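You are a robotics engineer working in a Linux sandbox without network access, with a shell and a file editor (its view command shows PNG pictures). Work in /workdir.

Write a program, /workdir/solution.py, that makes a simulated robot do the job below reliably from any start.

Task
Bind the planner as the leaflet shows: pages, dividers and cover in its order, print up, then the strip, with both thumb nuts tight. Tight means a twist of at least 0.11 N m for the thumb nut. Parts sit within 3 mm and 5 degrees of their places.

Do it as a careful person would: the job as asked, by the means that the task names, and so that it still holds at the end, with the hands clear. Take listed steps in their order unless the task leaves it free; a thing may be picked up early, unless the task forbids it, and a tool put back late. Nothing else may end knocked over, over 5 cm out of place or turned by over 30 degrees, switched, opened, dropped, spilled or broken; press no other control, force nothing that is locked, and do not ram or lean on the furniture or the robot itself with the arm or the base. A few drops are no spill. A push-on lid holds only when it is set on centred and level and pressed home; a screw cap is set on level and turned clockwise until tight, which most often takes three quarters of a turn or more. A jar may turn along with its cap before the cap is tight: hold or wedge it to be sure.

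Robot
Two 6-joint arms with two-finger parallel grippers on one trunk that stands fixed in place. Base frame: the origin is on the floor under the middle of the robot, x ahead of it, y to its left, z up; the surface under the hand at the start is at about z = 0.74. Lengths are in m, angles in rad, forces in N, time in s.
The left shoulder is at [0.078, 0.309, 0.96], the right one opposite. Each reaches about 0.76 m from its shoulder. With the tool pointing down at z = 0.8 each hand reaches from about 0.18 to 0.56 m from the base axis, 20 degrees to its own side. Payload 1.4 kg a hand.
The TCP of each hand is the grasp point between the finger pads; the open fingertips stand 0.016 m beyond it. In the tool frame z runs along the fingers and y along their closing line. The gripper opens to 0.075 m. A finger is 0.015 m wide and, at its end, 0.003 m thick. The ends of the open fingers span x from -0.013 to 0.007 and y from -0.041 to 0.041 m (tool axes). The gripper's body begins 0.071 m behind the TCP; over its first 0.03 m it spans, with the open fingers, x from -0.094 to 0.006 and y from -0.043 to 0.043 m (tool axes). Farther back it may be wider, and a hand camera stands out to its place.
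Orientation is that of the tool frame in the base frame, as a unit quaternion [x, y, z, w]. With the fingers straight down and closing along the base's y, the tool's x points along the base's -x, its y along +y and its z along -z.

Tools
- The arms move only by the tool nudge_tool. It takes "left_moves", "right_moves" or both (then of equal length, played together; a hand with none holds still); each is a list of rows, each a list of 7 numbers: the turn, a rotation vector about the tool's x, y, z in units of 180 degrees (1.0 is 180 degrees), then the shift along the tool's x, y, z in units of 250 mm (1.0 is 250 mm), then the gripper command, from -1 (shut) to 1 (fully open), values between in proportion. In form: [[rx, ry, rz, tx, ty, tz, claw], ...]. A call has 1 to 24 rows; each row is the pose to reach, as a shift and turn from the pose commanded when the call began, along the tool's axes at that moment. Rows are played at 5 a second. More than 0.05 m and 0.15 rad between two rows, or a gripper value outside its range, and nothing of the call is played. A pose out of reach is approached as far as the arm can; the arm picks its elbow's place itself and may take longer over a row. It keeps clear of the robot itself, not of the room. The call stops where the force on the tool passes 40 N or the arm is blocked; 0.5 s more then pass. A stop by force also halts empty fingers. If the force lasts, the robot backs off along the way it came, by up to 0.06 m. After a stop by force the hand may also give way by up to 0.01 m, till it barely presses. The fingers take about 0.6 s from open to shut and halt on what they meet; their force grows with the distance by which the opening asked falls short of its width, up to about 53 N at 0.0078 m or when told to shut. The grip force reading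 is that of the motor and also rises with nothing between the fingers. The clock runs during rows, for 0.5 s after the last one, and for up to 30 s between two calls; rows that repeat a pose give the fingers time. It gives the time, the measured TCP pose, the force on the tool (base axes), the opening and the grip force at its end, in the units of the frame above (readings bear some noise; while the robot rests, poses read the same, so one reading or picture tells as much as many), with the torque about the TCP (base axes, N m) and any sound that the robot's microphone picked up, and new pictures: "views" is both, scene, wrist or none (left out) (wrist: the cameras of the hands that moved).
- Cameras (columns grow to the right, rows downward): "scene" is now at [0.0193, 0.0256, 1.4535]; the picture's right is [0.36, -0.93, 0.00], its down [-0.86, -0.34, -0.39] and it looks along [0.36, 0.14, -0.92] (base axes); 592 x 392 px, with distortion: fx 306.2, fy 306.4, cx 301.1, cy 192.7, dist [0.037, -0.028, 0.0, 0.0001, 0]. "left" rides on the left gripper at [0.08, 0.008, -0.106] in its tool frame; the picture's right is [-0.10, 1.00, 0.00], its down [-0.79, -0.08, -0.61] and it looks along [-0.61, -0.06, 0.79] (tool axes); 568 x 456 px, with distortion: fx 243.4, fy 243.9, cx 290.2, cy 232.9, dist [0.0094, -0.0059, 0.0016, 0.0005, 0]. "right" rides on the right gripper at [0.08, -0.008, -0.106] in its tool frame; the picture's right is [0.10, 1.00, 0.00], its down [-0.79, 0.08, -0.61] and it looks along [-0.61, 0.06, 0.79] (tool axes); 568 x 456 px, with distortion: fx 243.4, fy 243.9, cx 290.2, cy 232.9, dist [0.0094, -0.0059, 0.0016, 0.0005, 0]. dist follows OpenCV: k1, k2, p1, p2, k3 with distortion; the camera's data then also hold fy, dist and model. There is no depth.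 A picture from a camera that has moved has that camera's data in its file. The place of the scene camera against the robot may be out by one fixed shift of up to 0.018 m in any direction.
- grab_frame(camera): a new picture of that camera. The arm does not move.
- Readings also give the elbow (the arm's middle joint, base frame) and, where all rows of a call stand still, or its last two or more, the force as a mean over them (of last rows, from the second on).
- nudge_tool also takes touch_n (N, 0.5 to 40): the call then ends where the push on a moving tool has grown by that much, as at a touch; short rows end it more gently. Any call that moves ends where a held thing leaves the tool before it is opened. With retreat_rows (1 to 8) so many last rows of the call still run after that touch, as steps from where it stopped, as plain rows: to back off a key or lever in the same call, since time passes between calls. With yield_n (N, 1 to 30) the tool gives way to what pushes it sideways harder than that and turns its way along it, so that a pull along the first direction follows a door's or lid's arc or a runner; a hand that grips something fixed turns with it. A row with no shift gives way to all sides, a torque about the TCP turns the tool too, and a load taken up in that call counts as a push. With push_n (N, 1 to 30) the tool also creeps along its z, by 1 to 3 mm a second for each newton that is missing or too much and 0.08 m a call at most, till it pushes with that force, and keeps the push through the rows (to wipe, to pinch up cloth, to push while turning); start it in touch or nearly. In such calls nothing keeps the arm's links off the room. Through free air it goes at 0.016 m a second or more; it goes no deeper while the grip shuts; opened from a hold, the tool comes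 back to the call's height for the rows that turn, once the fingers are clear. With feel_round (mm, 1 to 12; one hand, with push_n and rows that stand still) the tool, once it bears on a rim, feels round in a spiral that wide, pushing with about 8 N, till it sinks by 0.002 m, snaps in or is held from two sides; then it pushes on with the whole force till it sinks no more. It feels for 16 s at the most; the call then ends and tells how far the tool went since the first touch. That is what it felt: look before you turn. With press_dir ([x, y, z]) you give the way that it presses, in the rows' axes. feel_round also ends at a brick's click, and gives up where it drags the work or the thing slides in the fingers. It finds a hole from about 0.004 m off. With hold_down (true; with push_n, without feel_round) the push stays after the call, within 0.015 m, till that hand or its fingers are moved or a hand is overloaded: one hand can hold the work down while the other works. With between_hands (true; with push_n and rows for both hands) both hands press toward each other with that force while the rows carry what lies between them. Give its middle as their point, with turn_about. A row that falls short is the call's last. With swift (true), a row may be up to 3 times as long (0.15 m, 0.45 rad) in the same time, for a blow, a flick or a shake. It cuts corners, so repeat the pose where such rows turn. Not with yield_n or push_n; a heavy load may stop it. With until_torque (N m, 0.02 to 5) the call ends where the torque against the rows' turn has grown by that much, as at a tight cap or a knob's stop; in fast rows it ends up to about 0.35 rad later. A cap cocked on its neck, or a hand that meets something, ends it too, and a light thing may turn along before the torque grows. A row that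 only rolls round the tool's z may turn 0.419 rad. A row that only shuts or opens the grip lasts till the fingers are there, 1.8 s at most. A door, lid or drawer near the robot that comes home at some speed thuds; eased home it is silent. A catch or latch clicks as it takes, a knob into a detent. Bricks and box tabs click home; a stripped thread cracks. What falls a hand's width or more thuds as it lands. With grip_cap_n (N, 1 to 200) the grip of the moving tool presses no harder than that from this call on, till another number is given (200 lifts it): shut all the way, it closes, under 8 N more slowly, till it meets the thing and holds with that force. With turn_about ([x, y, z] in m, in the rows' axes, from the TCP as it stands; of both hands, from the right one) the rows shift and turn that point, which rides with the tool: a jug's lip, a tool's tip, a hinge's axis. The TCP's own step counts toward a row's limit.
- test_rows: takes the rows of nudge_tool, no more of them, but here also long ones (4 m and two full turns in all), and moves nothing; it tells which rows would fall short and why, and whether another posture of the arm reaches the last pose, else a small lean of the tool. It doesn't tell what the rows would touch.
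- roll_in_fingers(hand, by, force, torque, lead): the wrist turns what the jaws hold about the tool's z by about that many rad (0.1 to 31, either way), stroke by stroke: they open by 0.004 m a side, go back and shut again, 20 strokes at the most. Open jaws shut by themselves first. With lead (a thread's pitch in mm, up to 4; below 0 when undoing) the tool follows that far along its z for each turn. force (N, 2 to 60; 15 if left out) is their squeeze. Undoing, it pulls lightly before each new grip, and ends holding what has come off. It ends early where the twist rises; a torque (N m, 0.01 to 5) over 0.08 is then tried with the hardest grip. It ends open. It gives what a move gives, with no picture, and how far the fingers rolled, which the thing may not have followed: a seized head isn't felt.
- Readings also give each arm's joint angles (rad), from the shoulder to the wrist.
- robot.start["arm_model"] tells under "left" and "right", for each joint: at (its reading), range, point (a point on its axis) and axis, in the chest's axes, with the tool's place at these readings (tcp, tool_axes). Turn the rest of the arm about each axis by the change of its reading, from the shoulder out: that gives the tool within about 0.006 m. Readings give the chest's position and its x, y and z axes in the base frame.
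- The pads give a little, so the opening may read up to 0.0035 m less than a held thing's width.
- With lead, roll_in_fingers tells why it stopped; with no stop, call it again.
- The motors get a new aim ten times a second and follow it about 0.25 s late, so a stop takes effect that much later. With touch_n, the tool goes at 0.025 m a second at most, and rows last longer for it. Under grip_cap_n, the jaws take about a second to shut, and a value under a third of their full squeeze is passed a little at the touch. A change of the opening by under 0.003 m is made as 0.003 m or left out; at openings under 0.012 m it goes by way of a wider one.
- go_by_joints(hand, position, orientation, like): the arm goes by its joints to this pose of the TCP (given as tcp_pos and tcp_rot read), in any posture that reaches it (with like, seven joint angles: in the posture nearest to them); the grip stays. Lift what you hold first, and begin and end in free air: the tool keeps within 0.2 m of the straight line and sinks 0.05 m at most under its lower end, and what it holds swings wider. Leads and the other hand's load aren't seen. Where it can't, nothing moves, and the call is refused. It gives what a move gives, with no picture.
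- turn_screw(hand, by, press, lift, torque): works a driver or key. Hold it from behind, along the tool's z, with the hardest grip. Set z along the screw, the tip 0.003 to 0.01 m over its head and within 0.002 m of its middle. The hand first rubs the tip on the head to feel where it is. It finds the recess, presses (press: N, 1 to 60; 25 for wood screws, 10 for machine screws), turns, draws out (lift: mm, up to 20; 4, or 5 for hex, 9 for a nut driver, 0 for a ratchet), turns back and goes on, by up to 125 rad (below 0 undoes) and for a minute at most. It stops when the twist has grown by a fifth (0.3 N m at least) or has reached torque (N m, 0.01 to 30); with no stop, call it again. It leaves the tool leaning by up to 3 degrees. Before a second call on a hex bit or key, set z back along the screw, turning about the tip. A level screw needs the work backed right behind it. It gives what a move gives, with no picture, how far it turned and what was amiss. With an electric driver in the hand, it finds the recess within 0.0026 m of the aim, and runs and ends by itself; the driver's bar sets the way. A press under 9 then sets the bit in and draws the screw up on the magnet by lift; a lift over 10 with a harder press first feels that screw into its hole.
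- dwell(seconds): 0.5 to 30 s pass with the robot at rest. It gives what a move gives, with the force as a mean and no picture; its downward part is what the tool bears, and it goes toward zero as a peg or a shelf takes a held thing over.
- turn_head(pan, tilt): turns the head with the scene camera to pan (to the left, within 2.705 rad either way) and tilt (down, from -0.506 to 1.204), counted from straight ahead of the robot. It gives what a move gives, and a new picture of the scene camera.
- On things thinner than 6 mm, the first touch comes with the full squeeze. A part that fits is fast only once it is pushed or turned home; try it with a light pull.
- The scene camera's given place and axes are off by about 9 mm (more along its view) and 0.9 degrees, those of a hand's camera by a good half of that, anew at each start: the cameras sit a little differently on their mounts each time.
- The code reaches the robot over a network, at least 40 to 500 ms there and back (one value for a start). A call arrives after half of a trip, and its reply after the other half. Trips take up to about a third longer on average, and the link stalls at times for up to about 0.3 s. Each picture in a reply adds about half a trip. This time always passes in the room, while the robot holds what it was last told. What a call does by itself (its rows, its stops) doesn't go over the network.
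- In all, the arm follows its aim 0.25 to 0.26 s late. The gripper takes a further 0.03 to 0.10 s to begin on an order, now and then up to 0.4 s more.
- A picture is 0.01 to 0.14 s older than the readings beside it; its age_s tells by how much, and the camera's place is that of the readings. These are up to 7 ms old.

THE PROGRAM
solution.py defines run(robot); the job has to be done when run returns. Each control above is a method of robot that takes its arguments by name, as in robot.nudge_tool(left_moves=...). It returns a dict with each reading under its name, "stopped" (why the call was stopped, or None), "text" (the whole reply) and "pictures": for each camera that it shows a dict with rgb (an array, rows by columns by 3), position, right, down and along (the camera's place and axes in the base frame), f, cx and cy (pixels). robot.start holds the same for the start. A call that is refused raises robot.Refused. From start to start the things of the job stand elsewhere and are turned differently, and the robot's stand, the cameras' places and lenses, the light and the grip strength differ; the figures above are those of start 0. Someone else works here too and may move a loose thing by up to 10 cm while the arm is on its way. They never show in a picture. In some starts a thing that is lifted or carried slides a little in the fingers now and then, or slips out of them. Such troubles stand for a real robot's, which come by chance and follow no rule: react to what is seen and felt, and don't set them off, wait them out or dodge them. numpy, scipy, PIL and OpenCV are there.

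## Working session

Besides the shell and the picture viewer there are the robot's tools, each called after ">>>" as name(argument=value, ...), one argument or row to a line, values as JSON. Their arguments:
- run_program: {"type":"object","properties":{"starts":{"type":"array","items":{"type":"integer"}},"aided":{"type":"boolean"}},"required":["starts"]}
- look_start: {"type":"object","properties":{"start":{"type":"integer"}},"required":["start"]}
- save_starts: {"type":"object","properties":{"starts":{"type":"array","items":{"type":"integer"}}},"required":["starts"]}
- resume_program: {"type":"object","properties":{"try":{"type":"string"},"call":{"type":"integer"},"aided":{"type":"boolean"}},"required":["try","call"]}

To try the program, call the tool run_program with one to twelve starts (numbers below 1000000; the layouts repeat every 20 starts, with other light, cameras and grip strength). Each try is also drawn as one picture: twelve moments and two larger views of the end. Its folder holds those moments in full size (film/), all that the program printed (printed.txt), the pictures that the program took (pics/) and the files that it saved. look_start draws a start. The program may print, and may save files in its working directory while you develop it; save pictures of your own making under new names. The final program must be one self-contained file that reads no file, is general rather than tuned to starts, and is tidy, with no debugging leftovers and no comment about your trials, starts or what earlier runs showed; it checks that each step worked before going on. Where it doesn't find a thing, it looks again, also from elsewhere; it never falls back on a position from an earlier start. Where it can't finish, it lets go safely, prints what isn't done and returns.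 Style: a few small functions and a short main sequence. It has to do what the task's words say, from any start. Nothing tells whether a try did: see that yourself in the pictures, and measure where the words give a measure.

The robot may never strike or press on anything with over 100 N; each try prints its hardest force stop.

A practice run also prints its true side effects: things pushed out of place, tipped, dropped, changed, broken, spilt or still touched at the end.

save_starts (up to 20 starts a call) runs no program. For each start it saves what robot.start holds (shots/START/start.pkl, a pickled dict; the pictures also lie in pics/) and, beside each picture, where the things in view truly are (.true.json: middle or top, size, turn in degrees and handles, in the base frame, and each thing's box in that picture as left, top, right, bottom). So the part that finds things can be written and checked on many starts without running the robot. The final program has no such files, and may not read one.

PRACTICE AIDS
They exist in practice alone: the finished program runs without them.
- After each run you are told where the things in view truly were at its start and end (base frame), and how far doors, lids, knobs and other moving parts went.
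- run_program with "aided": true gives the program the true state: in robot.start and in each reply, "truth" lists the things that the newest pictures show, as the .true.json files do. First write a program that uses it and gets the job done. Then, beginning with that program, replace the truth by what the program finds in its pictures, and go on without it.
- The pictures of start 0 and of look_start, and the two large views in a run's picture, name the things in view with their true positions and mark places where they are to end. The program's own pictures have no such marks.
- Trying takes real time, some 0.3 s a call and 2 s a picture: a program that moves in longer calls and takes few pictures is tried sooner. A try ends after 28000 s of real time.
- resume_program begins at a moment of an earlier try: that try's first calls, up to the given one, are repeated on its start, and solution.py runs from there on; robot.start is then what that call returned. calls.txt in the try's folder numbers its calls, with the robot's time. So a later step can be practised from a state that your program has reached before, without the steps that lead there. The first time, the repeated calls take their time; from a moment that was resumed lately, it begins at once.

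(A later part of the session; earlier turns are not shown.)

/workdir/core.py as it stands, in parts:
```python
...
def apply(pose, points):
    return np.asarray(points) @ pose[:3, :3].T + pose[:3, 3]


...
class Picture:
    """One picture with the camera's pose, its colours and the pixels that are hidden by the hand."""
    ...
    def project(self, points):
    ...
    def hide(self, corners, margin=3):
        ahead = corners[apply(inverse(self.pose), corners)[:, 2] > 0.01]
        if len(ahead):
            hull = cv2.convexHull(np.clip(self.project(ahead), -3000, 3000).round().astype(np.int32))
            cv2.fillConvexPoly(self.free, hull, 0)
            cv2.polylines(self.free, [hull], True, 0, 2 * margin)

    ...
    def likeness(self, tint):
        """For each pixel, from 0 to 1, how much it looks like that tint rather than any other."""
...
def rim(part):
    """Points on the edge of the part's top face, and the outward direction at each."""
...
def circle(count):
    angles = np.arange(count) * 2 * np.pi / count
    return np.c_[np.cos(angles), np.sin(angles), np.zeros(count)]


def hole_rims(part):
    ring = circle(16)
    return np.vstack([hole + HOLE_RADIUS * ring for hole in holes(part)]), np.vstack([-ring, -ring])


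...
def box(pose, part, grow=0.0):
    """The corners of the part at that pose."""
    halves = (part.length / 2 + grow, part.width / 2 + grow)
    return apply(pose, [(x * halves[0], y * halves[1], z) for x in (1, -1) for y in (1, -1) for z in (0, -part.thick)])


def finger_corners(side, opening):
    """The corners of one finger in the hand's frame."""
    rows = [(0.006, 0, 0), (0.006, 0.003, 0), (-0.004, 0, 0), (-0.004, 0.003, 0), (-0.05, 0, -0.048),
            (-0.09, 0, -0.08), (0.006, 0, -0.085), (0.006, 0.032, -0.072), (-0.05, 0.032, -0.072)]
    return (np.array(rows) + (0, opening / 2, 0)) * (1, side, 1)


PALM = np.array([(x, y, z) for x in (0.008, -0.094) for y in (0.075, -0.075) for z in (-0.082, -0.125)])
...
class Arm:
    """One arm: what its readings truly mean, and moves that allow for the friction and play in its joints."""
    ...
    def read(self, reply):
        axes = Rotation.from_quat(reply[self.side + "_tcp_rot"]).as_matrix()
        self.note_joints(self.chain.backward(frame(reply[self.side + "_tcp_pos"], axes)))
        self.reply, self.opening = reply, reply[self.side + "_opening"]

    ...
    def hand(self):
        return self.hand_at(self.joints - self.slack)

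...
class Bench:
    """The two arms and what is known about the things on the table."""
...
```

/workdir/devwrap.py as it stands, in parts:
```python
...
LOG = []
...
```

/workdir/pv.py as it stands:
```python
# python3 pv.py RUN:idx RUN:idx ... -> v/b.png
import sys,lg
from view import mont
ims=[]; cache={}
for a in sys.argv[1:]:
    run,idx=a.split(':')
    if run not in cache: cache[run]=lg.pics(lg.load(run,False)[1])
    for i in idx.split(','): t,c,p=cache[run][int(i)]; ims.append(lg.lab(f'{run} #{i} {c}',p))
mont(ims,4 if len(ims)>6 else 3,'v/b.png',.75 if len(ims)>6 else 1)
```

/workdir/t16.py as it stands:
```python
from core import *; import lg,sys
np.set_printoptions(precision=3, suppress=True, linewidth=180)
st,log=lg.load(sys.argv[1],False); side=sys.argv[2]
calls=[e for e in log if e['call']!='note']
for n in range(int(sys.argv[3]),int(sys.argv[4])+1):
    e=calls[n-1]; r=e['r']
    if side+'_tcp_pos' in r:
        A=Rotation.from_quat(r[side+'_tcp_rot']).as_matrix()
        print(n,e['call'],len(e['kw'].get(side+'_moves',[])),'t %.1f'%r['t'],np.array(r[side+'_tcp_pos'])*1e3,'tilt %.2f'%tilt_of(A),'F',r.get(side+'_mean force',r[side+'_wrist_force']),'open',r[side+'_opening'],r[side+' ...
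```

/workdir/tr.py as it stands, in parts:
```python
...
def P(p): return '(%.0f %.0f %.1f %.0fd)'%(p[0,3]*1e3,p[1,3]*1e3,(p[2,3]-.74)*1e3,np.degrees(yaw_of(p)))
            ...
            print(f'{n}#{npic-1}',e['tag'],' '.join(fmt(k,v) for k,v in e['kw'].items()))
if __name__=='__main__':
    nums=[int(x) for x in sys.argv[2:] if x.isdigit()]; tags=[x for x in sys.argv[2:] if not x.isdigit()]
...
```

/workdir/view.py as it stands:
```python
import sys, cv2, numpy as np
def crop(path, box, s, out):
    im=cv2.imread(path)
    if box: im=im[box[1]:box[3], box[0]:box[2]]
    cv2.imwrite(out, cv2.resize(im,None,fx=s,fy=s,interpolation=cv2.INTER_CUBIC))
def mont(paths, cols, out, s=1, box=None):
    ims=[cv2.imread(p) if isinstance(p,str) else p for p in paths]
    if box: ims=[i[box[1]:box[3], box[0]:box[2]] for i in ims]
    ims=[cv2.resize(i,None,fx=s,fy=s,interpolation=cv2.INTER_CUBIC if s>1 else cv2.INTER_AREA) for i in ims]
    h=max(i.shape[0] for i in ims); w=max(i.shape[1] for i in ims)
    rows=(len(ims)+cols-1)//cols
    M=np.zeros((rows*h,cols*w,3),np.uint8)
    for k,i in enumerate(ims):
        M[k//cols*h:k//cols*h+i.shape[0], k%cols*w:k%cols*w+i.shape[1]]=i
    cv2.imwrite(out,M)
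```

>>> run_program(
  starts=[0,3,4,5,7,12,14,17],
  aided=true,
)

```text
start 0: the program ran to its end; ended at 763 s after 271 calls; force stops 0; side effects: none; picture: runs/019_start0/film.png
truly, at the start (base frame, m): planner back cover middle [0.412, 0.116, 0.764], turned 141.0 degrees; green page block middle [0.288, 0.427, 0.756], turned 11.0 degrees; green divider middle [0.276, -0.219, 0.753], turned -1.0 degrees; yellow page block middle [0.304, 0.341, 0.756], turned 11.0 degrees; yellow divider middle [0.279, -0.043, 0.753], turned -1.0 degrees; pink page block middle [0.272, 0.514, 0.756], turned 11.0 degrees; pink divider middle [0.277, -0.131, 0.753], turned -1.0 degrees; planner front cover middle [0.435, 0.455, 0.753], turned -79.0 degrees; binding strip middle [0.424, -0.183, 0.754], turned -91.0 degrees; thumb nut middle [0.454, -0.062, 0.751], turned 86.0 degrees; thumb nut middle [0.308, 0.03, 0.747], turned -9.0 degrees; brown divider tray middle [0.33, -0.132, 0.746], turned -91.0 degrees; grey page tray middle [0.342, 0.438, 0.746], turned -79.0 degrees
truly, at the end (base frame, m): planner back cover middle [0.306, 0.108, 0.764], turned -29.0 degrees; green page block middle [0.306, 0.108, 0.747], turned -29.0 degrees; green divider middle [0.286, -0.219, 0.753], turned 0.0 degrees; yellow page block middle [0.304, 0.341, 0.756], turned 11.0 degrees; yellow divider middle [0.279, -0.043, 0.753], turned -1.0 degrees; pink divider middle [0.277, -0.131, 0.753], turned -1.0 degrees; planner front cover middle [0.435, 0.455, 0.753], turned -79.0 degrees; binding strip middle [0.424, -0.183, 0.754], turned -91.0 degrees; thumb nut middle [0.454, -0.062, 0.751], turned 86.0 degrees; thumb nut middle [0.308, 0.03, 0.747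], turned -9.0 degrees; brown divider tray middle [0.33, -0.132, 0.746], turned -91.0 degrees; grey page tray middle [0.342, 0.437, 0.746], turned -79.0 degrees; planner leaflet middle [0.691, 0.143, 0.873], turned -90.0 degrees
truly, parts that move: flowered notebook cover turns from 0 (shut) to 185 (open) degrees: -0 at the start, -0 to -0 on the way, -0 at the end; three-sticker case lid turns from 0 (shut) to 175 (open) degrees: -0 at the start, -0 to -0 on the way, -0 at the end; pink notebook cover turns from 0 (shut) to 185 (open) degrees: -0 at the start, -0 to -0 on the way, -0 at the end; four-sticker case catch turns from 0 (shut) to 80 (open) degrees: -0 at the start, -0 to -0 on the way, -0 at the end
lost hold of the back cover
could not make out the back cover
could not make out the back cover
lost hold of the green divider
could not make out the green pages
could not make out the green pages
could not make out the green pages
could not make out the green pages
could not make out the green pages
run:1226 > insist:1217 Missing('a step failed again and again')
calls 271 cpu 178

start 3: the program ran to its end; ended at 788 s after 297 calls; force stops 0; side effects: none; picture: runs/019_start3/film.png
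truly, at the start (base frame, m): planner back cover middle [0.481, 0.076, 0.764], turned 77.0 degrees; green page block middle [0.463, 0.368, 0.756], turned 3.0 degrees; green divider middle [0.448, -0.263, 0.753], turned 0.0 degrees; yellow page block middle [0.467, 0.28, 0.756], turned 3.0 degrees; yellow divider middle [0.448, -0.087, 0.753], turned 0.0 degrees; pink page block middle [0.458, 0.456, 0.756], turned 3.0 degrees; pink divider middle [0.448, -0.175, 0.753], turned 0.0 degrees; planner front cover middle [0.612, 0.376, 0.753], turned -87.0 degrees; binding strip middle [0.595, -0.225, 0.754], turned -90.0 degrees; thumb nut middle [0.402, -0.018, 0.747], turned 18.0 degrees; thumb nut middle [0.593, -0.019, 0.747], turned -19.0 degrees; brown divider tray middle [0.5, -0.175, 0.746], turned -90.0 degrees; grey page tray middle [0.518, 0.371, 0.746], turned -87.0 degrees
truly, at the end (base frame, m): planner back cover middle [0.419, 0.065, 0.764], turned 1.0 degrees; green page block middle [0.42, 0.065, 0.747], turned 1.0 degrees; yellow page block middle [0.419, 0.065, 0.757], turned 1.0 degrees; pink page block middle [0.419, 0.066, 0.767], turned 1.0 degrees; pink divider middle [0.425, 0.065, 0.772], turned 1.0 degrees; planner front cover middle [0.629, 0.378, 0.753], turned -86.0 degrees; binding strip middle [0.595, -0.225, 0.754], turned -90.0 degrees; thumb nut middle [0.402, -0.018, 0.747], turned 18.0 degrees; thumb nut middle [0.593, -0.019, 0.747], turned -19.0 degrees; grey page tray middle [0.526, 0.374, 0.746], turned -88.0 degrees; planner leaflet middle [0.843, 0.101, 0.873], turned -81.0 degrees; brown divider tray middle [0.5, -0.175, 0.746], turned -90.0 degrees
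lost hold of the front cover
run:1226 > insist:1212 > bind:1185 > fetch:1177 > hold_for:1089 > stopover:966 Missing('the front cover is out of reach')
calls 297 cpu 140

start 4: the program ran to its end; ended at 656 s after 232 calls; force stops 0; side effects: none; picture: runs/019_start4/film.png
truly, at the start (base frame, m): planner back cover middle [0.454, 0.277, 0.764], turned -169.0 degrees; green page block middle [0.461, 0.568, 0.756], turned -8.0 degrees; green divider middle [0.458, -0.051, 0.753], turned 0.0 degrees; yellow page block middle [0.449, 0.481, 0.756], turned -8.0 degrees; yellow divider middle [0.458, 0.125, 0.753], turned 0.0 degrees; pink page block middle [0.474, 0.655, 0.756], turned -8.0 degrees; pink divider middle [0.458, 0.037, 0.753], turned 0.0 degrees; planner front cover middle [0.61, 0.547, 0.753], turned -98.0 degrees; binding strip middle [0.605, -0.013, 0.754], turned -90.0 degrees; thumb nut middle [0.533, -0.169, 0.747], turned 173.0 degrees; thumb nut middle [0.572, 0.162, 0.751], turned -19.0 degrees; grey page tray middle [0.516, 0.561, 0.746], turned -98.0 degrees
truly, at the end (base frame, m): planner back cover middle [0.42, 0.279, 0.764], turned -1.0 degrees; green page block middle [0.42, 0.279, 0.747], turned -1.0 degrees; green divider middle [0.458, -0.051, 0.753], turned 0.0 degrees; yellow page block middle [0.449, 0.481, 0.756], turned -8.0 degrees; yellow divider middle [0.458, 0.125, 0.753], turned 0.0 degrees; pink divider middle [0.458, 0.037, 0.753], turned 0.0 degrees; planner front cover middle [0.61, 0.547, 0.753], turned -98.0 degrees; binding strip middle [0.605, -0.013, 0.754], turned -90.0 degrees; thumb nut middle [0.533, -0.169, 0.747], turned 173.0 degrees; thumb nut middle [0.572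, 0.162, 0.751], turned -19.0 degrees; brown divider tray middle [0.51, 0.037, 0.746], turned -90.0 degrees; grey page tray middle [0.516, 0.561, 0.746], turned -98.0 degrees; planner leaflet middle [0.83, 0.379, 0.873], turned -83.0 degrees
could not make out the green divider
could not make out the green divider
could not make out the green divider
could not make out the green divider
could not make out the green divider
could not make out the green divider
run:1226 > insist:1217 Missing('a step failed again and again')
calls 232 cpu 131

start 5: the program ran to its end; ended at 565 s after 213 calls; force stops 0; side effects: none; picture: runs/019_start5/film.png
truly, at the start (base frame, m): planner back cover middle [0.554, 0.08, 0.764], turned -15.0 degrees; green page block middle [0.414, 0.396, 0.756], turned -7.0 degrees; green divider middle [0.379, -0.216, 0.753], turned -3.0 degrees; yellow page block middle [0.403, 0.309, 0.756], turned -7.0 degrees; yellow divider middle [0.388, -0.041, 0.753], turned -3.0 degrees; pink page block middle [0.425, 0.484, 0.756], turned -7.0 degrees; pink divider middle [0.383, -0.129, 0.753], turned -3.0 degrees; planner front cover middle [0.563, 0.378, 0.753], turned -97.0 degrees; binding strip middle [0.528, -0.186, 0.754], turned -93.0 degrees; thumb nut middle [0.511, -0.014, 0.751], turned 117.0 degrees; thumb nut middle [0.551, -0.032, 0.751], turned -93.0 degrees; brown divider tray middle [0.435, -0.131, 0.746], turned -93.0 degrees; grey page tray middle [0.468, 0.39, 0.746], turned -97.0 degrees
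truly, at the end (base frame, m): planner back cover middle [0.383, 0.137, 0.764], turned 56.0 degrees; green page block middle [0.383, 0.138, 0.747], turned 56.0 degrees; green divider middle [0.387, 0.142, 0.752], turned 56.0 degrees; yellow page block middle [0.403, 0.309, 0.756], turned -7.0 degrees; yellow divider middle [0.388, -0.041, 0.753], turned -3.0 degrees; pink page block middle [0.425, 0.484, 0.756], turned -7.0 degrees; pink divider middle [0.383, -0.129, 0.753], turned -3.0 degrees; planner front cover middle [0.563, 0.378, 0.753], turned -97.0 degrees; binding strip middle [0.528, -0.186, 0.754], turned -93.0 degrees; thumb nut middle [0.511, -0.014, 0.751], turned 117.0 degrees; thumb nut middle [0.551, -0.032, 0.751], turned -93.0 degrees; brown divider tray middle [0.435, -0.131, 0.746], turned -93.0 degrees; grey page tray middle [0.468, 0.39, 0.746], turned -97.0 degrees
truly, parts that move: four-sticker case catch turns from 0 (shut) to 80 (open) degrees: -0 at the start, -0 to -0 on the way, -0 at the end
could not seat the green divider
run:1226 > insist:1216 > recover:1205 > locate:816 Missing('the green pages was not found')
calls 213 cpu 141

start 7: the program ran to its end; ended at 1397 s after 560 calls; force stops 0; side effects: none; picture: runs/019_start7/film.png
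truly, at the start (base frame, m): planner back cover middle [0.523, 0.269, 0.764], turned 169.0 degrees; green page block middle [0.414, 0.591, 0.756], turned -8.0 degrees; green divider middle [0.416, -0.074, 0.753], turned 5.0 degrees; yellow page block middle [0.402, 0.504, 0.756], turned -8.0 degrees; yellow divider middle [0.4, 0.101, 0.753], turned 5.0 degrees; pink page block middle [0.427, 0.678, 0.756], turned -8.0 degrees; pink divider middle [0.408, 0.013, 0.753], turned 5.0 degrees; planner front cover middle [0.563, 0.57, 0.753], turned -98.0 degrees; binding strip middle [0.559, -0.023, 0.754], turned -85.0 degrees; thumb nut middle [0.523, 0.15, 0.751], turned -2.0 degrees; thumb nut middle [0.582, 0.11, 0.751], turned -147.0 degrees; brown divider tray middle [0.46, 0.018, 0.746], turned -85.0 degrees
truly, at the end (base frame, m): planner back cover middle [0.374, 0.242, 0.764], turned -1.0 degrees; green page block middle [0.375, 0.242, 0.747], turned -1.0 degrees; yellow page block middle [0.374, 0.241, 0.757], turned 0.0 degrees; yellow divider middle [0.379, 0.241, 0.762], turned 0.0 degrees; pink page block middle [0.374, 0.242, 0.767], turned -1.0 degrees; pink divider middle [0.379, 0.241, 0.772], turned 0.0 degrees; planner front cover middle [0.373, 0.242, 0.774], turned -1.0 degrees; binding strip middle [0.408, -0.089, 0.754], turned -175.0 degrees; thumb nut middle [0.523, 0.15, 0.751], turned -2.0 degrees; thumb nut middle [0.582, 0.111, 0.751], turned -147.0 degrees; brown divider tray middle [0.46, 0.019, 0.746], turned -85.0 degrees; planner leaflet middle [0.758, 0.308, 0.873], turned -91.0 degrees; grey page tray middle [0.47, 0.583, 0.746], turned -98.0 degrees
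truly, parts that move: lilac notebook cover turns from 0 (shut) to 185 (open) degrees: -0 at the start, -0 to -0 on the way, -0 at the end
could not make out the green divider
could not make out the green divider
could not make out the green divider
could not make out the green divider
could not make out the green divider
could not get the fingers round the strip
could not get the fingers round the strip
could not make out the strip
could not make out the strip
could not make out the strip
could not make out the strip
run:1226 > insist:1217 Missing('a step failed again and again')
calls 560 cpu 195

start 12: the program ran to its end; ended at 622 s after 219 calls; force stops 0; side effects: none; picture: runs/019_start12/film.png
truly, at the start (base frame, m): planner back cover middle [0.32, 0.299, 0.764], turned -58.0 degrees; green page block middle [0.309, 0.582, 0.756], turned -5.0 degrees; green divider middle [0.27, -0.063, 0.753], turned -5.0 degrees; yellow page block middle [0.301, 0.495, 0.756], turned -5.0 degrees; yellow divider middle [0.286, 0.112, 0.753], turned -5.0 degrees; pink page block middle [0.317, 0.67, 0.756], turned -5.0 degrees; pink divider middle [0.278, 0.024, 0.753], turned -5.0 degrees; planner front cover middle [0.458, 0.568, 0.753], turned -95.0 degrees; binding strip middle [0.42, -0.039, 0.754], turned -95.0 degrees; thumb nut middle [0.443, 0.062, 0.751], turned -114.0 degrees; thumb nut middle [0.416, 0.124, 0.751], turned 98.0 degrees; brown divider tray middle [0.33, 0.019, 0.746], turned -95.0 degrees; grey page tray middle [0.364, 0.577, 0.746], turned -95.0 degrees; planner leaflet middle [0.688, 0.307, 0.873], turned -80.0 degrees
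truly, at the end (base frame, m): planner back cover middle [0.286, 0.306, 0.764], turned 92.0 degrees; green page block middle [0.285, 0.306, 0.747], turned 92.0 degrees; green divider middle [0.27, -0.063, 0.753], turned -5.0 degrees; yellow page block middle [0.301, 0.495, 0.756], turned -5.0 degrees; yellow divider middle [0.286, 0.112, 0.753], turned -5.0 degrees; pink page block middle [0.317, 0.67, 0.756], turned -5.0 degrees; pink divider middle [0.278, 0.024, 0.753], turned -5.0 degrees; planner front cover middle [0.458, 0.568, 0.753], turned -95.0 degrees; binding strip middle [0.42, -0.039, 0.754], turned -95.0 degrees; thumb nut middle [0.443, 0.062, 0.751], turned -114.0 degrees; thumb nut middle [0.416, 0.124, 0.751], turned 98.0 degrees; brown divider tray middle [0.33, 0.019, 0.746], turned -95.0 degrees; grey page tray middle [0.364, 0.577, 0.746], turned -95.0 degrees; planner leaflet middle [0.688, 0.307, 0.873], turned -80.0 degrees
truly, parts that move: three-sticker case lid turns from 0 (shut) to 175 (open) degrees: -0 at the start, -0 to -0 on the way, -0 at the end; three-sticker case catch turns from 0 (shut) to 80 (open) degrees: -0 at the start, -0 to -0 on the way, -0 at the end; four-sticker case catch turns from 0 (shut) to 80 (open) degrees: -0 at the start, -0 to -0 on the way, -0 at the end; pink notebook cover turns from 0 (shut) to 185 (open) degrees: -0 at the start, -0 to -0 on the way, -0 at the end
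could not make out the green divider
could not make out the green divider
could not make out the green divider
could not make out the green divider
could not make out the green divider
could not make out the green divider
run:1226 > insist:1217 Missing('a step failed again and again')
calls 219 cpu 142

start 14: the program ran to its end; ended at 574 s after 210 calls; force stops 0; side effects: none; picture: runs/019_start14/film.png
truly, at the start (base frame, m): planner back cover middle [0.452, 0.223, 0.764], turned -16.0 degrees; green page block middle [0.4, 0.48, 0.756], turned 15.0 degrees; green divider middle [0.384, -0.157, 0.753], turned 1.0 degrees; yellow page block middle [0.423, 0.395, 0.756], turned 15.0 degrees; yellow divider middle [0.379, 0.019, 0.753], turned 1.0 degrees; pink page block middle [0.377, 0.565, 0.756], turned 15.0 degrees; pink divider middle [0.382, -0.069, 0.753], turned 1.0 degrees; planner front cover middle [0.545, 0.52, 0.753], turned -75.0 degrees; binding strip middle [0.53, -0.116, 0.754], turned -89.0 degrees; thumb nut middle [0.52, 0.038, 0.751], turned -151.0 degrees; thumb nut middle [0.565, 0.041, 0.751], turned 17.0 degrees; brown divider tray middle [0.434, -0.068, 0.746], turned -89.0 degrees; grey page tray middle [0.453, 0.495, 0.746], turned -75.0 degrees
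truly, at the end (base frame, m): planner back cover middle [0.348, 0.186, 0.764], turned -117.0 degrees; green page block middle [0.348, 0.186, 0.747], turned -117.0 degrees; green divider middle [0.346, 0.18, 0.752], turned -117.0 degrees; yellow page block middle [0.423, 0.395, 0.756], turned 15.0 degrees; yellow divider middle [0.38, 0.019, 0.753], turned 1.0 degrees; pink page block middle [0.377, 0.565, 0.756], turned 15.0 degrees; pink divider middle [0.382, -0.069, 0.753], turned 1.0 degrees; planner front cover middle [0.545, 0.52, 0.753], turned -75.0 degrees; binding strip middle [0.53, -0.115, 0.754], turned -89.0 degrees; thumb nut middle [0.52, 0.038, 0.751], turned -151.0 degrees; thumb nut middle [0.565, 0.042, 0.751], turned 17.0 degrees; brown divider tray middle [0.434, -0.068, 0.746], turned -89.0 degrees; grey page tray middle [0.453, 0.495, 0.746], turned -75.0 degrees
truly, parts that move: four-sticker case catch turns from 0 (shut) to 80 (open) degrees: -0 at the start, -0 to -0 on the way, -0 at the end
could not seat the green divider
run:1226 > insist:1216 > recover:1205 > locate:816 Missing('the green pages was not found')
calls 210 cpu 143

start 17: the program ran to its end; ended at 982 s after 400 calls; force stops 0; side effects: none; picture: runs/019_start17/film.png
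truly, at the start (base frame, m): planner back cover middle [0.383, 0.189, 0.764], turned 137.0 degrees; green page block middle [0.304, 0.507, 0.756], turned 9.0 degrees; green divider middle [0.295, -0.156, 0.753], turned -4.0 degrees; yellow page block middle [0.317, 0.42, 0.756], turned 9.0 degrees; yellow divider middle [0.307, 0.02, 0.753], turned -4.0 degrees; pink page block middle [0.29, 0.594, 0.756], turned 9.0 degrees; pink divider middle [0.301, -0.068, 0.753], turned -4.0 degrees; planner front cover middle [0.452, 0.53, 0.753], turned -81.0 degrees; binding strip middle [0.445, -0.128, 0.754], turned -94.0 degrees; thumb nut middle [0.432, -0.015, 0.751], turned -94.0 degrees; thumb nut middle [0.472, 0.002, 0.751], turned -174.0 degrees; brown divider tray middle [0.353, -0.072, 0.746], turned -94.0 degrees; grey page tray middle [0.358, 0.515, 0.746], turned -81.0 degrees
truly, at the end (base frame, m): planner back cover middle [0.258, 0.195, 0.764], turned -106.0 degrees; green page block middle [0.258, 0.194, 0.747], turned -106.0 degrees; green divider middle [0.256, 0.189, 0.752], turned -106.0 degrees; yellow page block middle [0.257, 0.194, 0.757], turned -106.0 degrees; yellow divider middle [0.255, 0.189, 0.762], turned -106.0 degrees; pink page block middle [0.257, 0.194, 0.767], turned -106.0 degrees; pink divider middle [0.256, 0.19, 0.772], turned -106.0 degrees; planner front cover middle [0.258, 0.196, 0.774], turned -106.0 degrees; binding strip middle [0.274, 0.189, 0.778], turned 74.0 degrees; thumb nut middle [0.435, -0.016, 0.751], turned -94.0 degrees; thumb nut middle [0.474, 0.001, 0.751], turned -174.0 degrees; grey page tray middle [0.358, 0.515, 0.746], turned -81.0 degrees
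truly, parts that move: three-sticker case lid turns from 0 (shut) to 175 (open) degrees: -0 at the start, -0 to -0 on the way, -0 at the end; pink notebook cover turns from 0 (shut) to 185 (open) degrees: -0 at the start, -0 to -0 on the way, -0 at the end; four-sticker case lid turns from 0 (shut) to 175 (open) degrees: -0 at the start, -0 to -0 on the way, -0 at the end; four-sticker case catch turns from 0 (shut) to 80 (open) degrees: -0 at the start, -0 to -0 on the way, -0 at the end; lilac notebook cover turns from 0 (shut) to 185 (open) degrees: -0 at the start, -0 to -0 on the way, -0 at the end
could not get the strip on the posts
calls 400 cpu 160
```

```bash
cd /workdir; python3 tr.py 019_start4 150 175 | cut -c1-150; echo; python3 tr.py 019_start12 140 160 | cut -c1-150; echo;  python3 tr.py 019_start5 130 160 | cut -c1-150
```

```text
150#56 inspect green divider right hint=(453 -44 14.4 1d) found=(454 -44 14.3 1d)
153#57 sight green pages share=0.979 pose=(422 272 9.6 -0d) was=(421 271 8.9 -0d) tilt=0.00321
156#58 sight green pages share=0.979 pose=(422 272 9.6 -0d) was=(422 272 9.6 -0d) tilt=0.00514
158#59 sight green divider share=0.238 pose=(454 -48 15.7 1d) was=(454 -44 14.3 1d) tilt=0.00623
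158#59 trouble could not make out the green divider
164#60 inspect green pages left hint=(422 272 9.6 -0d) found=(421 271 9.2 -0d)
167#61 inspect green divider right hint=(454 -44 14.3 1d) found=(453 -44 12.9 1d)
170#62 sight green pages share=0.986 pose=(422 272 9.8 -0d) was=(421 271 9.2 -0d) tilt=0.00205
173#63 sight green pages share=0.986 pose=(422 272 9.4 -0d) was=(422 272 9.8 -0d) tilt=0.00609
175#64 sight green divider share=0.273 pose=(454 -48 15.3 1d) was=(453 -44 12.9 1d) tilt=0.00781
175#64 trouble could not make out the green divider

141#53 sight green divider share=0.191 pose=(262 -63 11.8 -4d) was=(267 -64 13.1 -5d) tilt=0.0037
141#53 trouble could not make out the green divider
147#54 inspect green pages left hint=(285 292 10.2 91d) found=(285 291 9.1 91d)
150#55 inspect green divider right hint=(267 -64 13.1 -5d) found=(267 -64 13.4 -5d)
153#56 sight green pages share=0.979 pose=(285 293 9.3 91d) was=(285 291 9.1 91d) tilt=0.00964
156#57 sight green pages share=0.982 pose=(285 292 10.3 91d) was=(285 293 9.3 91d) tilt=0.00181
159#58 sight green divider share=0.257 pose=(260 -65 13.0 -4d) was=(267 -64 13.4 -5d) tilt=0.00372
159#58 trouble could not make out the green divider

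130#52 sight green divider share=0.913 pose=(370 -218 14.0 -3d) was=(371 -218 14.1 -3d) tilt=0.00297
130#52 grasp green divider miss=0.5 0.1 -5.9 depth=0.006
131#52 gripped green divider opening=0.0551
134#53 load green divider share=0.892 slip=0.4 -0.1 -0.1 3.0 -4.2 -2.8
134#53 planner share=0.952 moved=0.6 -0.1 0.0 -0.0 0.0 0.0
134#53 misses misses=-1.6 -0.1 15.6 -1.6 -0.9 15.7
137#54 load green divider share=0.872 slip=0.1 0.1 -0.1 1.0 -1.8 0.1
137#54 planner share=1 moved=1.2 -0.1 0.0 -0.0 0.0 0.1
137#54 misses misses=-1.9 -0.1 1.8 -1.9 -0.2 1.1
140#55 load green divider share=0.865 slip=-0.1 -0.1 0.0 5.3 -0.5 0.5
140#55 planner share=0.975 moved=0.7 -0.1 0.0 0.0 0.0 -0.0
140#55 misses misses=0.8 -0.5 1.7 0.8 -0.5 1.4
143#56 load green divider share=0.878 slip=-0.0 -0.0 0.0 0.3 -0.4 -0.5
143#56 planner share=0.85 moved=-0.5 -0.1 -0.1 -0.0 -0.1 -0.0
143#56 misses misses=0.1 -0.5 1.7 0.1 -0.4 1.8
145#57 load green divider share=0.872 slip=-0.0 -0.0 0.0 0.4 0.3 -0.0
145#57 planner share=0.917 moved=-1.1 0.1 -0.1 0.0 -0.1 -0.1
145#57 misses misses=0.0 -0.7 -8.0 0.0 -0.5 -7.6
146#57 low misses=-1.3 -0.6 3.8 2.4 -0.9 -1.4
149#58 seat green divider share=0.921 miss=-0.5 3.0 0.8 4.5 -10.6 -53.2
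151#59 seat green divider share=0.921 miss=-0.1 3.3 0.6 3.9 -12.4 -51.1
153#60 seat green divider share=0.95 miss=-0.2 3.3 -0.5 3.1 -10.9 -51.6
154#60 trouble could not seat the green divider
```

```bash
cd /workdir; python3 pv.py 019_start4:56,59 019_start12:58 019_start5:57,58,59
```

```text
(no output)
```

View /workdir/v/b.png

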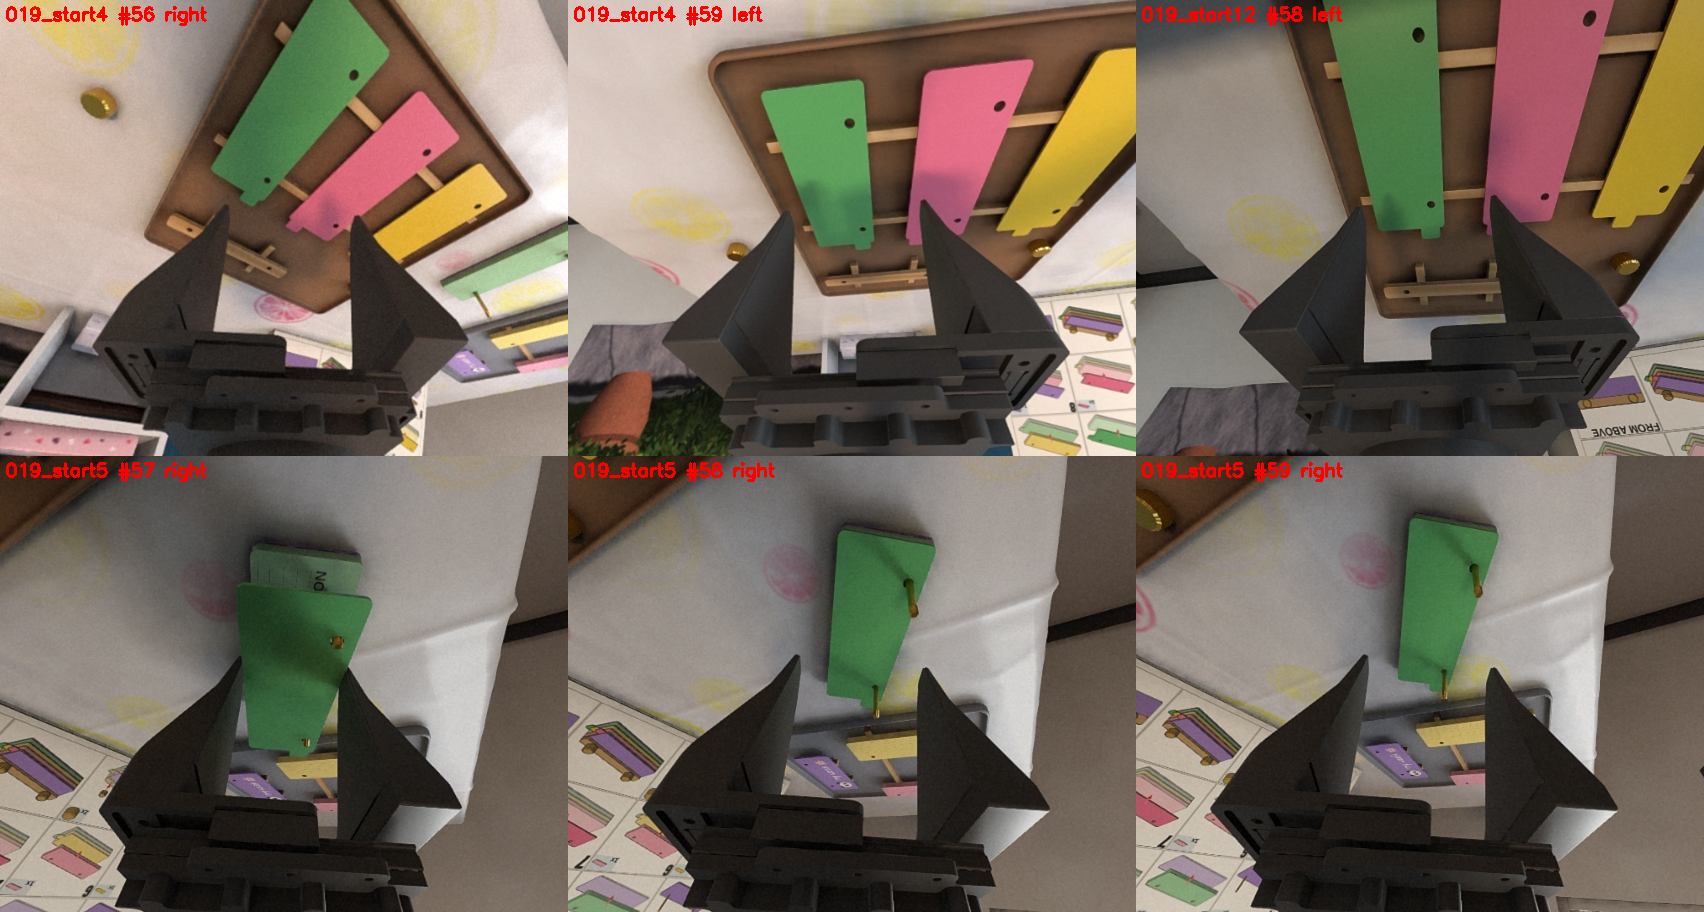

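```bash
cd /workdir; cat >> devwrap.py <<'E'
_look = Arm.look
def _noted_look(self):
    p = _look(self)
    LOG[-1]['view'] = dict(pose=p.pose, white=self.white, hand=self.hand, opening=self.opening, side=self.side)
    return p
Arm.look = _noted_look
E
cat > rp.py <<'E'
# rebuild Pictures of a run: pic(run, idx) ; overlay(picture, part, pose)
from core import *; import core, lg
from view import mont
np.set_printoptions(precision=3, suppress=True, linewidth=180)
_c={}
class R:
    Refused=ValueError
    def go_by_joints(s,**k): raise ValueError
def load(run):
    if run not in _c:
        st,log=lg.load(run,False); rb=R(); rb.start=st
        b=Bench(rb); A={a.side:a for a in b.arms}; P=[]
        states=[e for e in log if e.get('tag')=='state']
        if states:
            for a,d in zip(b.arms,states[0]['kw']['bench']['arms']):
                for k in ('offsets','base','white','eye'): setattr(a,k,d[k])
        for i,e in enumerate(log):
            if e['call']=='note': continue
            for a in b.arms:
                if a.side+'_tcp_pos' in e['r']: a.read(e['r'])
            for c,p in (e['r'].get('pictures') or {}).items():
                a=A.get(c)
                v=e.get('view') or (a and dict(pose=a.hand@a.eye,white=a.white,hand=a.hand,opening=a.opening,side=c))
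                notes=[]
                for f in log[i+1:]:
                    if f['call']!='note': break
                    notes.append(f)
                P.append((p,v,notes,e['r'].get('truth')))
        _c[run]=(b,P,log)
    return _c[run]
def pic(run,i):
    p,v,notes,truth=load(run)[1][i]
    if p['rgb'].ndim<3: p['rgb']=cv2.imdecode(p['rgb'],1)
    q=Picture(p,v['pose'],v['white'])
    for c in (finger_corners(1,v['opening']),finger_corners(-1,v['opening']),PALM): q.hide(apply(v['hand'],c))
    q.notes=notes; q.hand=v['hand']; q.truth=truth; q.tag=f'{run} #{i}'
    return q
def part_named(run,name,on_posts=False):
    b=load(run)[0]; p=[p for p in b.bound+b.sheets+b.nuts if p.name==name][0]; p.on_posts=on_posts or name=='back cover'; return p
def overlay(q,items,s=1,image=None,box=None):
    im=np.uint8(np.clip(q.rgb[...,::-1] if image is None else np.dstack([image*255]*3),0,255))
    im=cv2.resize(im,None,fx=s,fy=s,interpolation=cv2.INTER_CUBIC)
    for (part,pose),col in zip(items,[(0,0,255),(255,255,0),(0,255,0),(255,0,255)]):
        pts=np.vstack([rim(part)[0]]+([] if part.round else [hole_rims(part)[0]]))
        for u in q.project(apply(pose,pts)): cv2.circle(im,tuple(np.int32(((u+.5)*s-.5)*16)),int(8*s**.5),col,-1,cv2.LINE_AA,4)
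    if box: im=im[int(box[1]*s):int(box[3]*s),int(box[0]*s):int(box[2]*s)].copy()
    cv2.putText(im,q.tag,(5,16),0,.5,(0,0,255),1)
    return im
def replay_sight(run,i,k=0):
    q=pic(run,i); n=[f for f in q.notes if f['tag']=='sight'][k]['kw']; p=part_named(run,n['name'])
    return [overlay(q,[(p,n['was']),(p,n['pose'])]),overlay(q,[],image=q.likeness(p.tint))]
if __name__=='__main__':
    import sys
    ims=[]
    for a in sys.argv[1:]:
        run,idx=a.split(':')
        for i in idx.split(','): ims+=replay_sight(run,int(i))
    mont(ims,4,'v/b.png',.75)
E
python3 tr.py 019_start0 trouble sight | grep -B1 trouble | cut -c1-130; python3 tr.py 019_start7 trouble sight grasp | grep -B1 trouble | cut -c1-130| tail -14; python3 t16.py 019_start5 right 144 149
```

```text
79#34 sight back cover share=0.964 pose=(408 127 2.3 140d) was=(408 128 3.6 140d) tilt=0.00508
80#34 trouble lost hold of the back cover
--
108#41 sight back cover share=0.314 pose=(334 168 5.9 -120d) was=(330 152 1.9 -119d) tilt=0.0143
108#41 trouble could not make out the back cover
--
140#49 sight back cover share=0.243 pose=(308 109 5.5 -29d) was=(303 122 3.1 -30d) tilt=0.00756
140#49 trouble could not make out the back cover
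--
196 nudge_tool !! stopped in row 11 (right hand): the held thing left the tool; the commanded pose is now the measured one  t: 565
197#68 trouble lost hold of the green divider
211#72 sight green pages share=0.444 pose=(298 108 7.1 -30d) was=(305 99 10.4 -29d) tilt=0.0156
211#72 trouble could not make out the green pages
224#75 sight green pages share=0.352 pose=(297 110 9.7 -28d) was=(305 99 10.4 -29d) tilt=0.0134
224#75 trouble could not make out the green pages
237#78 sight green pages share=0.404 pose=(299 112 8.2 -30d) was=(306 99 10.5 -29d) tilt=0.0148
237#78 trouble could not make out the green pages
250#81 sight green pages share=0.336 pose=(297 110 8.2 -30d) was=(306 99 10.0 -29d) tilt=0.0142
250#81 trouble could not make out the green pages
263#84 sight green pages share=0.383 pose=(297 111 9.1 -29d) was=(306 99 10.1 -29d) tilt=0.0124
263#84 trouble could not make out the green pages
468#167 grasp strip miss=-2.3 -1.1 -2.0 depth=0.006
468#167 trouble could not get the fingers round the strip
--
503#177 sight strip share=0.296 pose=(409 -90 16.5 4d) was=(410 -89 16.7 5d) tilt=0.000429
503#177 trouble could not make out the strip
--
520#182 sight strip share=0.352 pose=(407 -93 18.8 8d) was=(411 -89 17.0 5d) tilt=0.00125
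520#182 trouble could not make out the strip
--
537#187 sight strip share=0.373 pose=(407 -90 18.9 5d) was=(410 -89 17.2 5d) tilt=0.00227
537#187 trouble could not make out the strip
--
554#192 sight strip share=0.338 pose=(407 -91 18.8 6d) was=(410 -89 17.0 5d) tilt=0.00379
554#192 trouble could not make out the strip
144 nudge_tool 10 t 405.2 [371.1 110.1 794.6] tilt 0.23 F [-0.22, 0.05, 0.99] open 0.0551 11.7  
146 nudge_tool 13 t 409.1 [370.4 109.3 769.2] tilt 0.23 F [-0.11, -0.14, 1.62] open 0.0551 11.9  
147 nudge_tool 3 t 410.6 [370.9 109.2 769.1] tilt 0.23 F [-0.99, -1.53, 2.66] open 0.068 0.2  
148 nudge_tool 13 t 414.0 [370.4 107.5 824.7] tilt 0.23 F [-0.49, 0.12, -1.67] open 0.068 0.1  
```

```bash
cd /workdir; python3 rp.py 019_start4:59 019_start12:58 019_start0:41,72 019_start7:177,182
```

```text
(no output)
```

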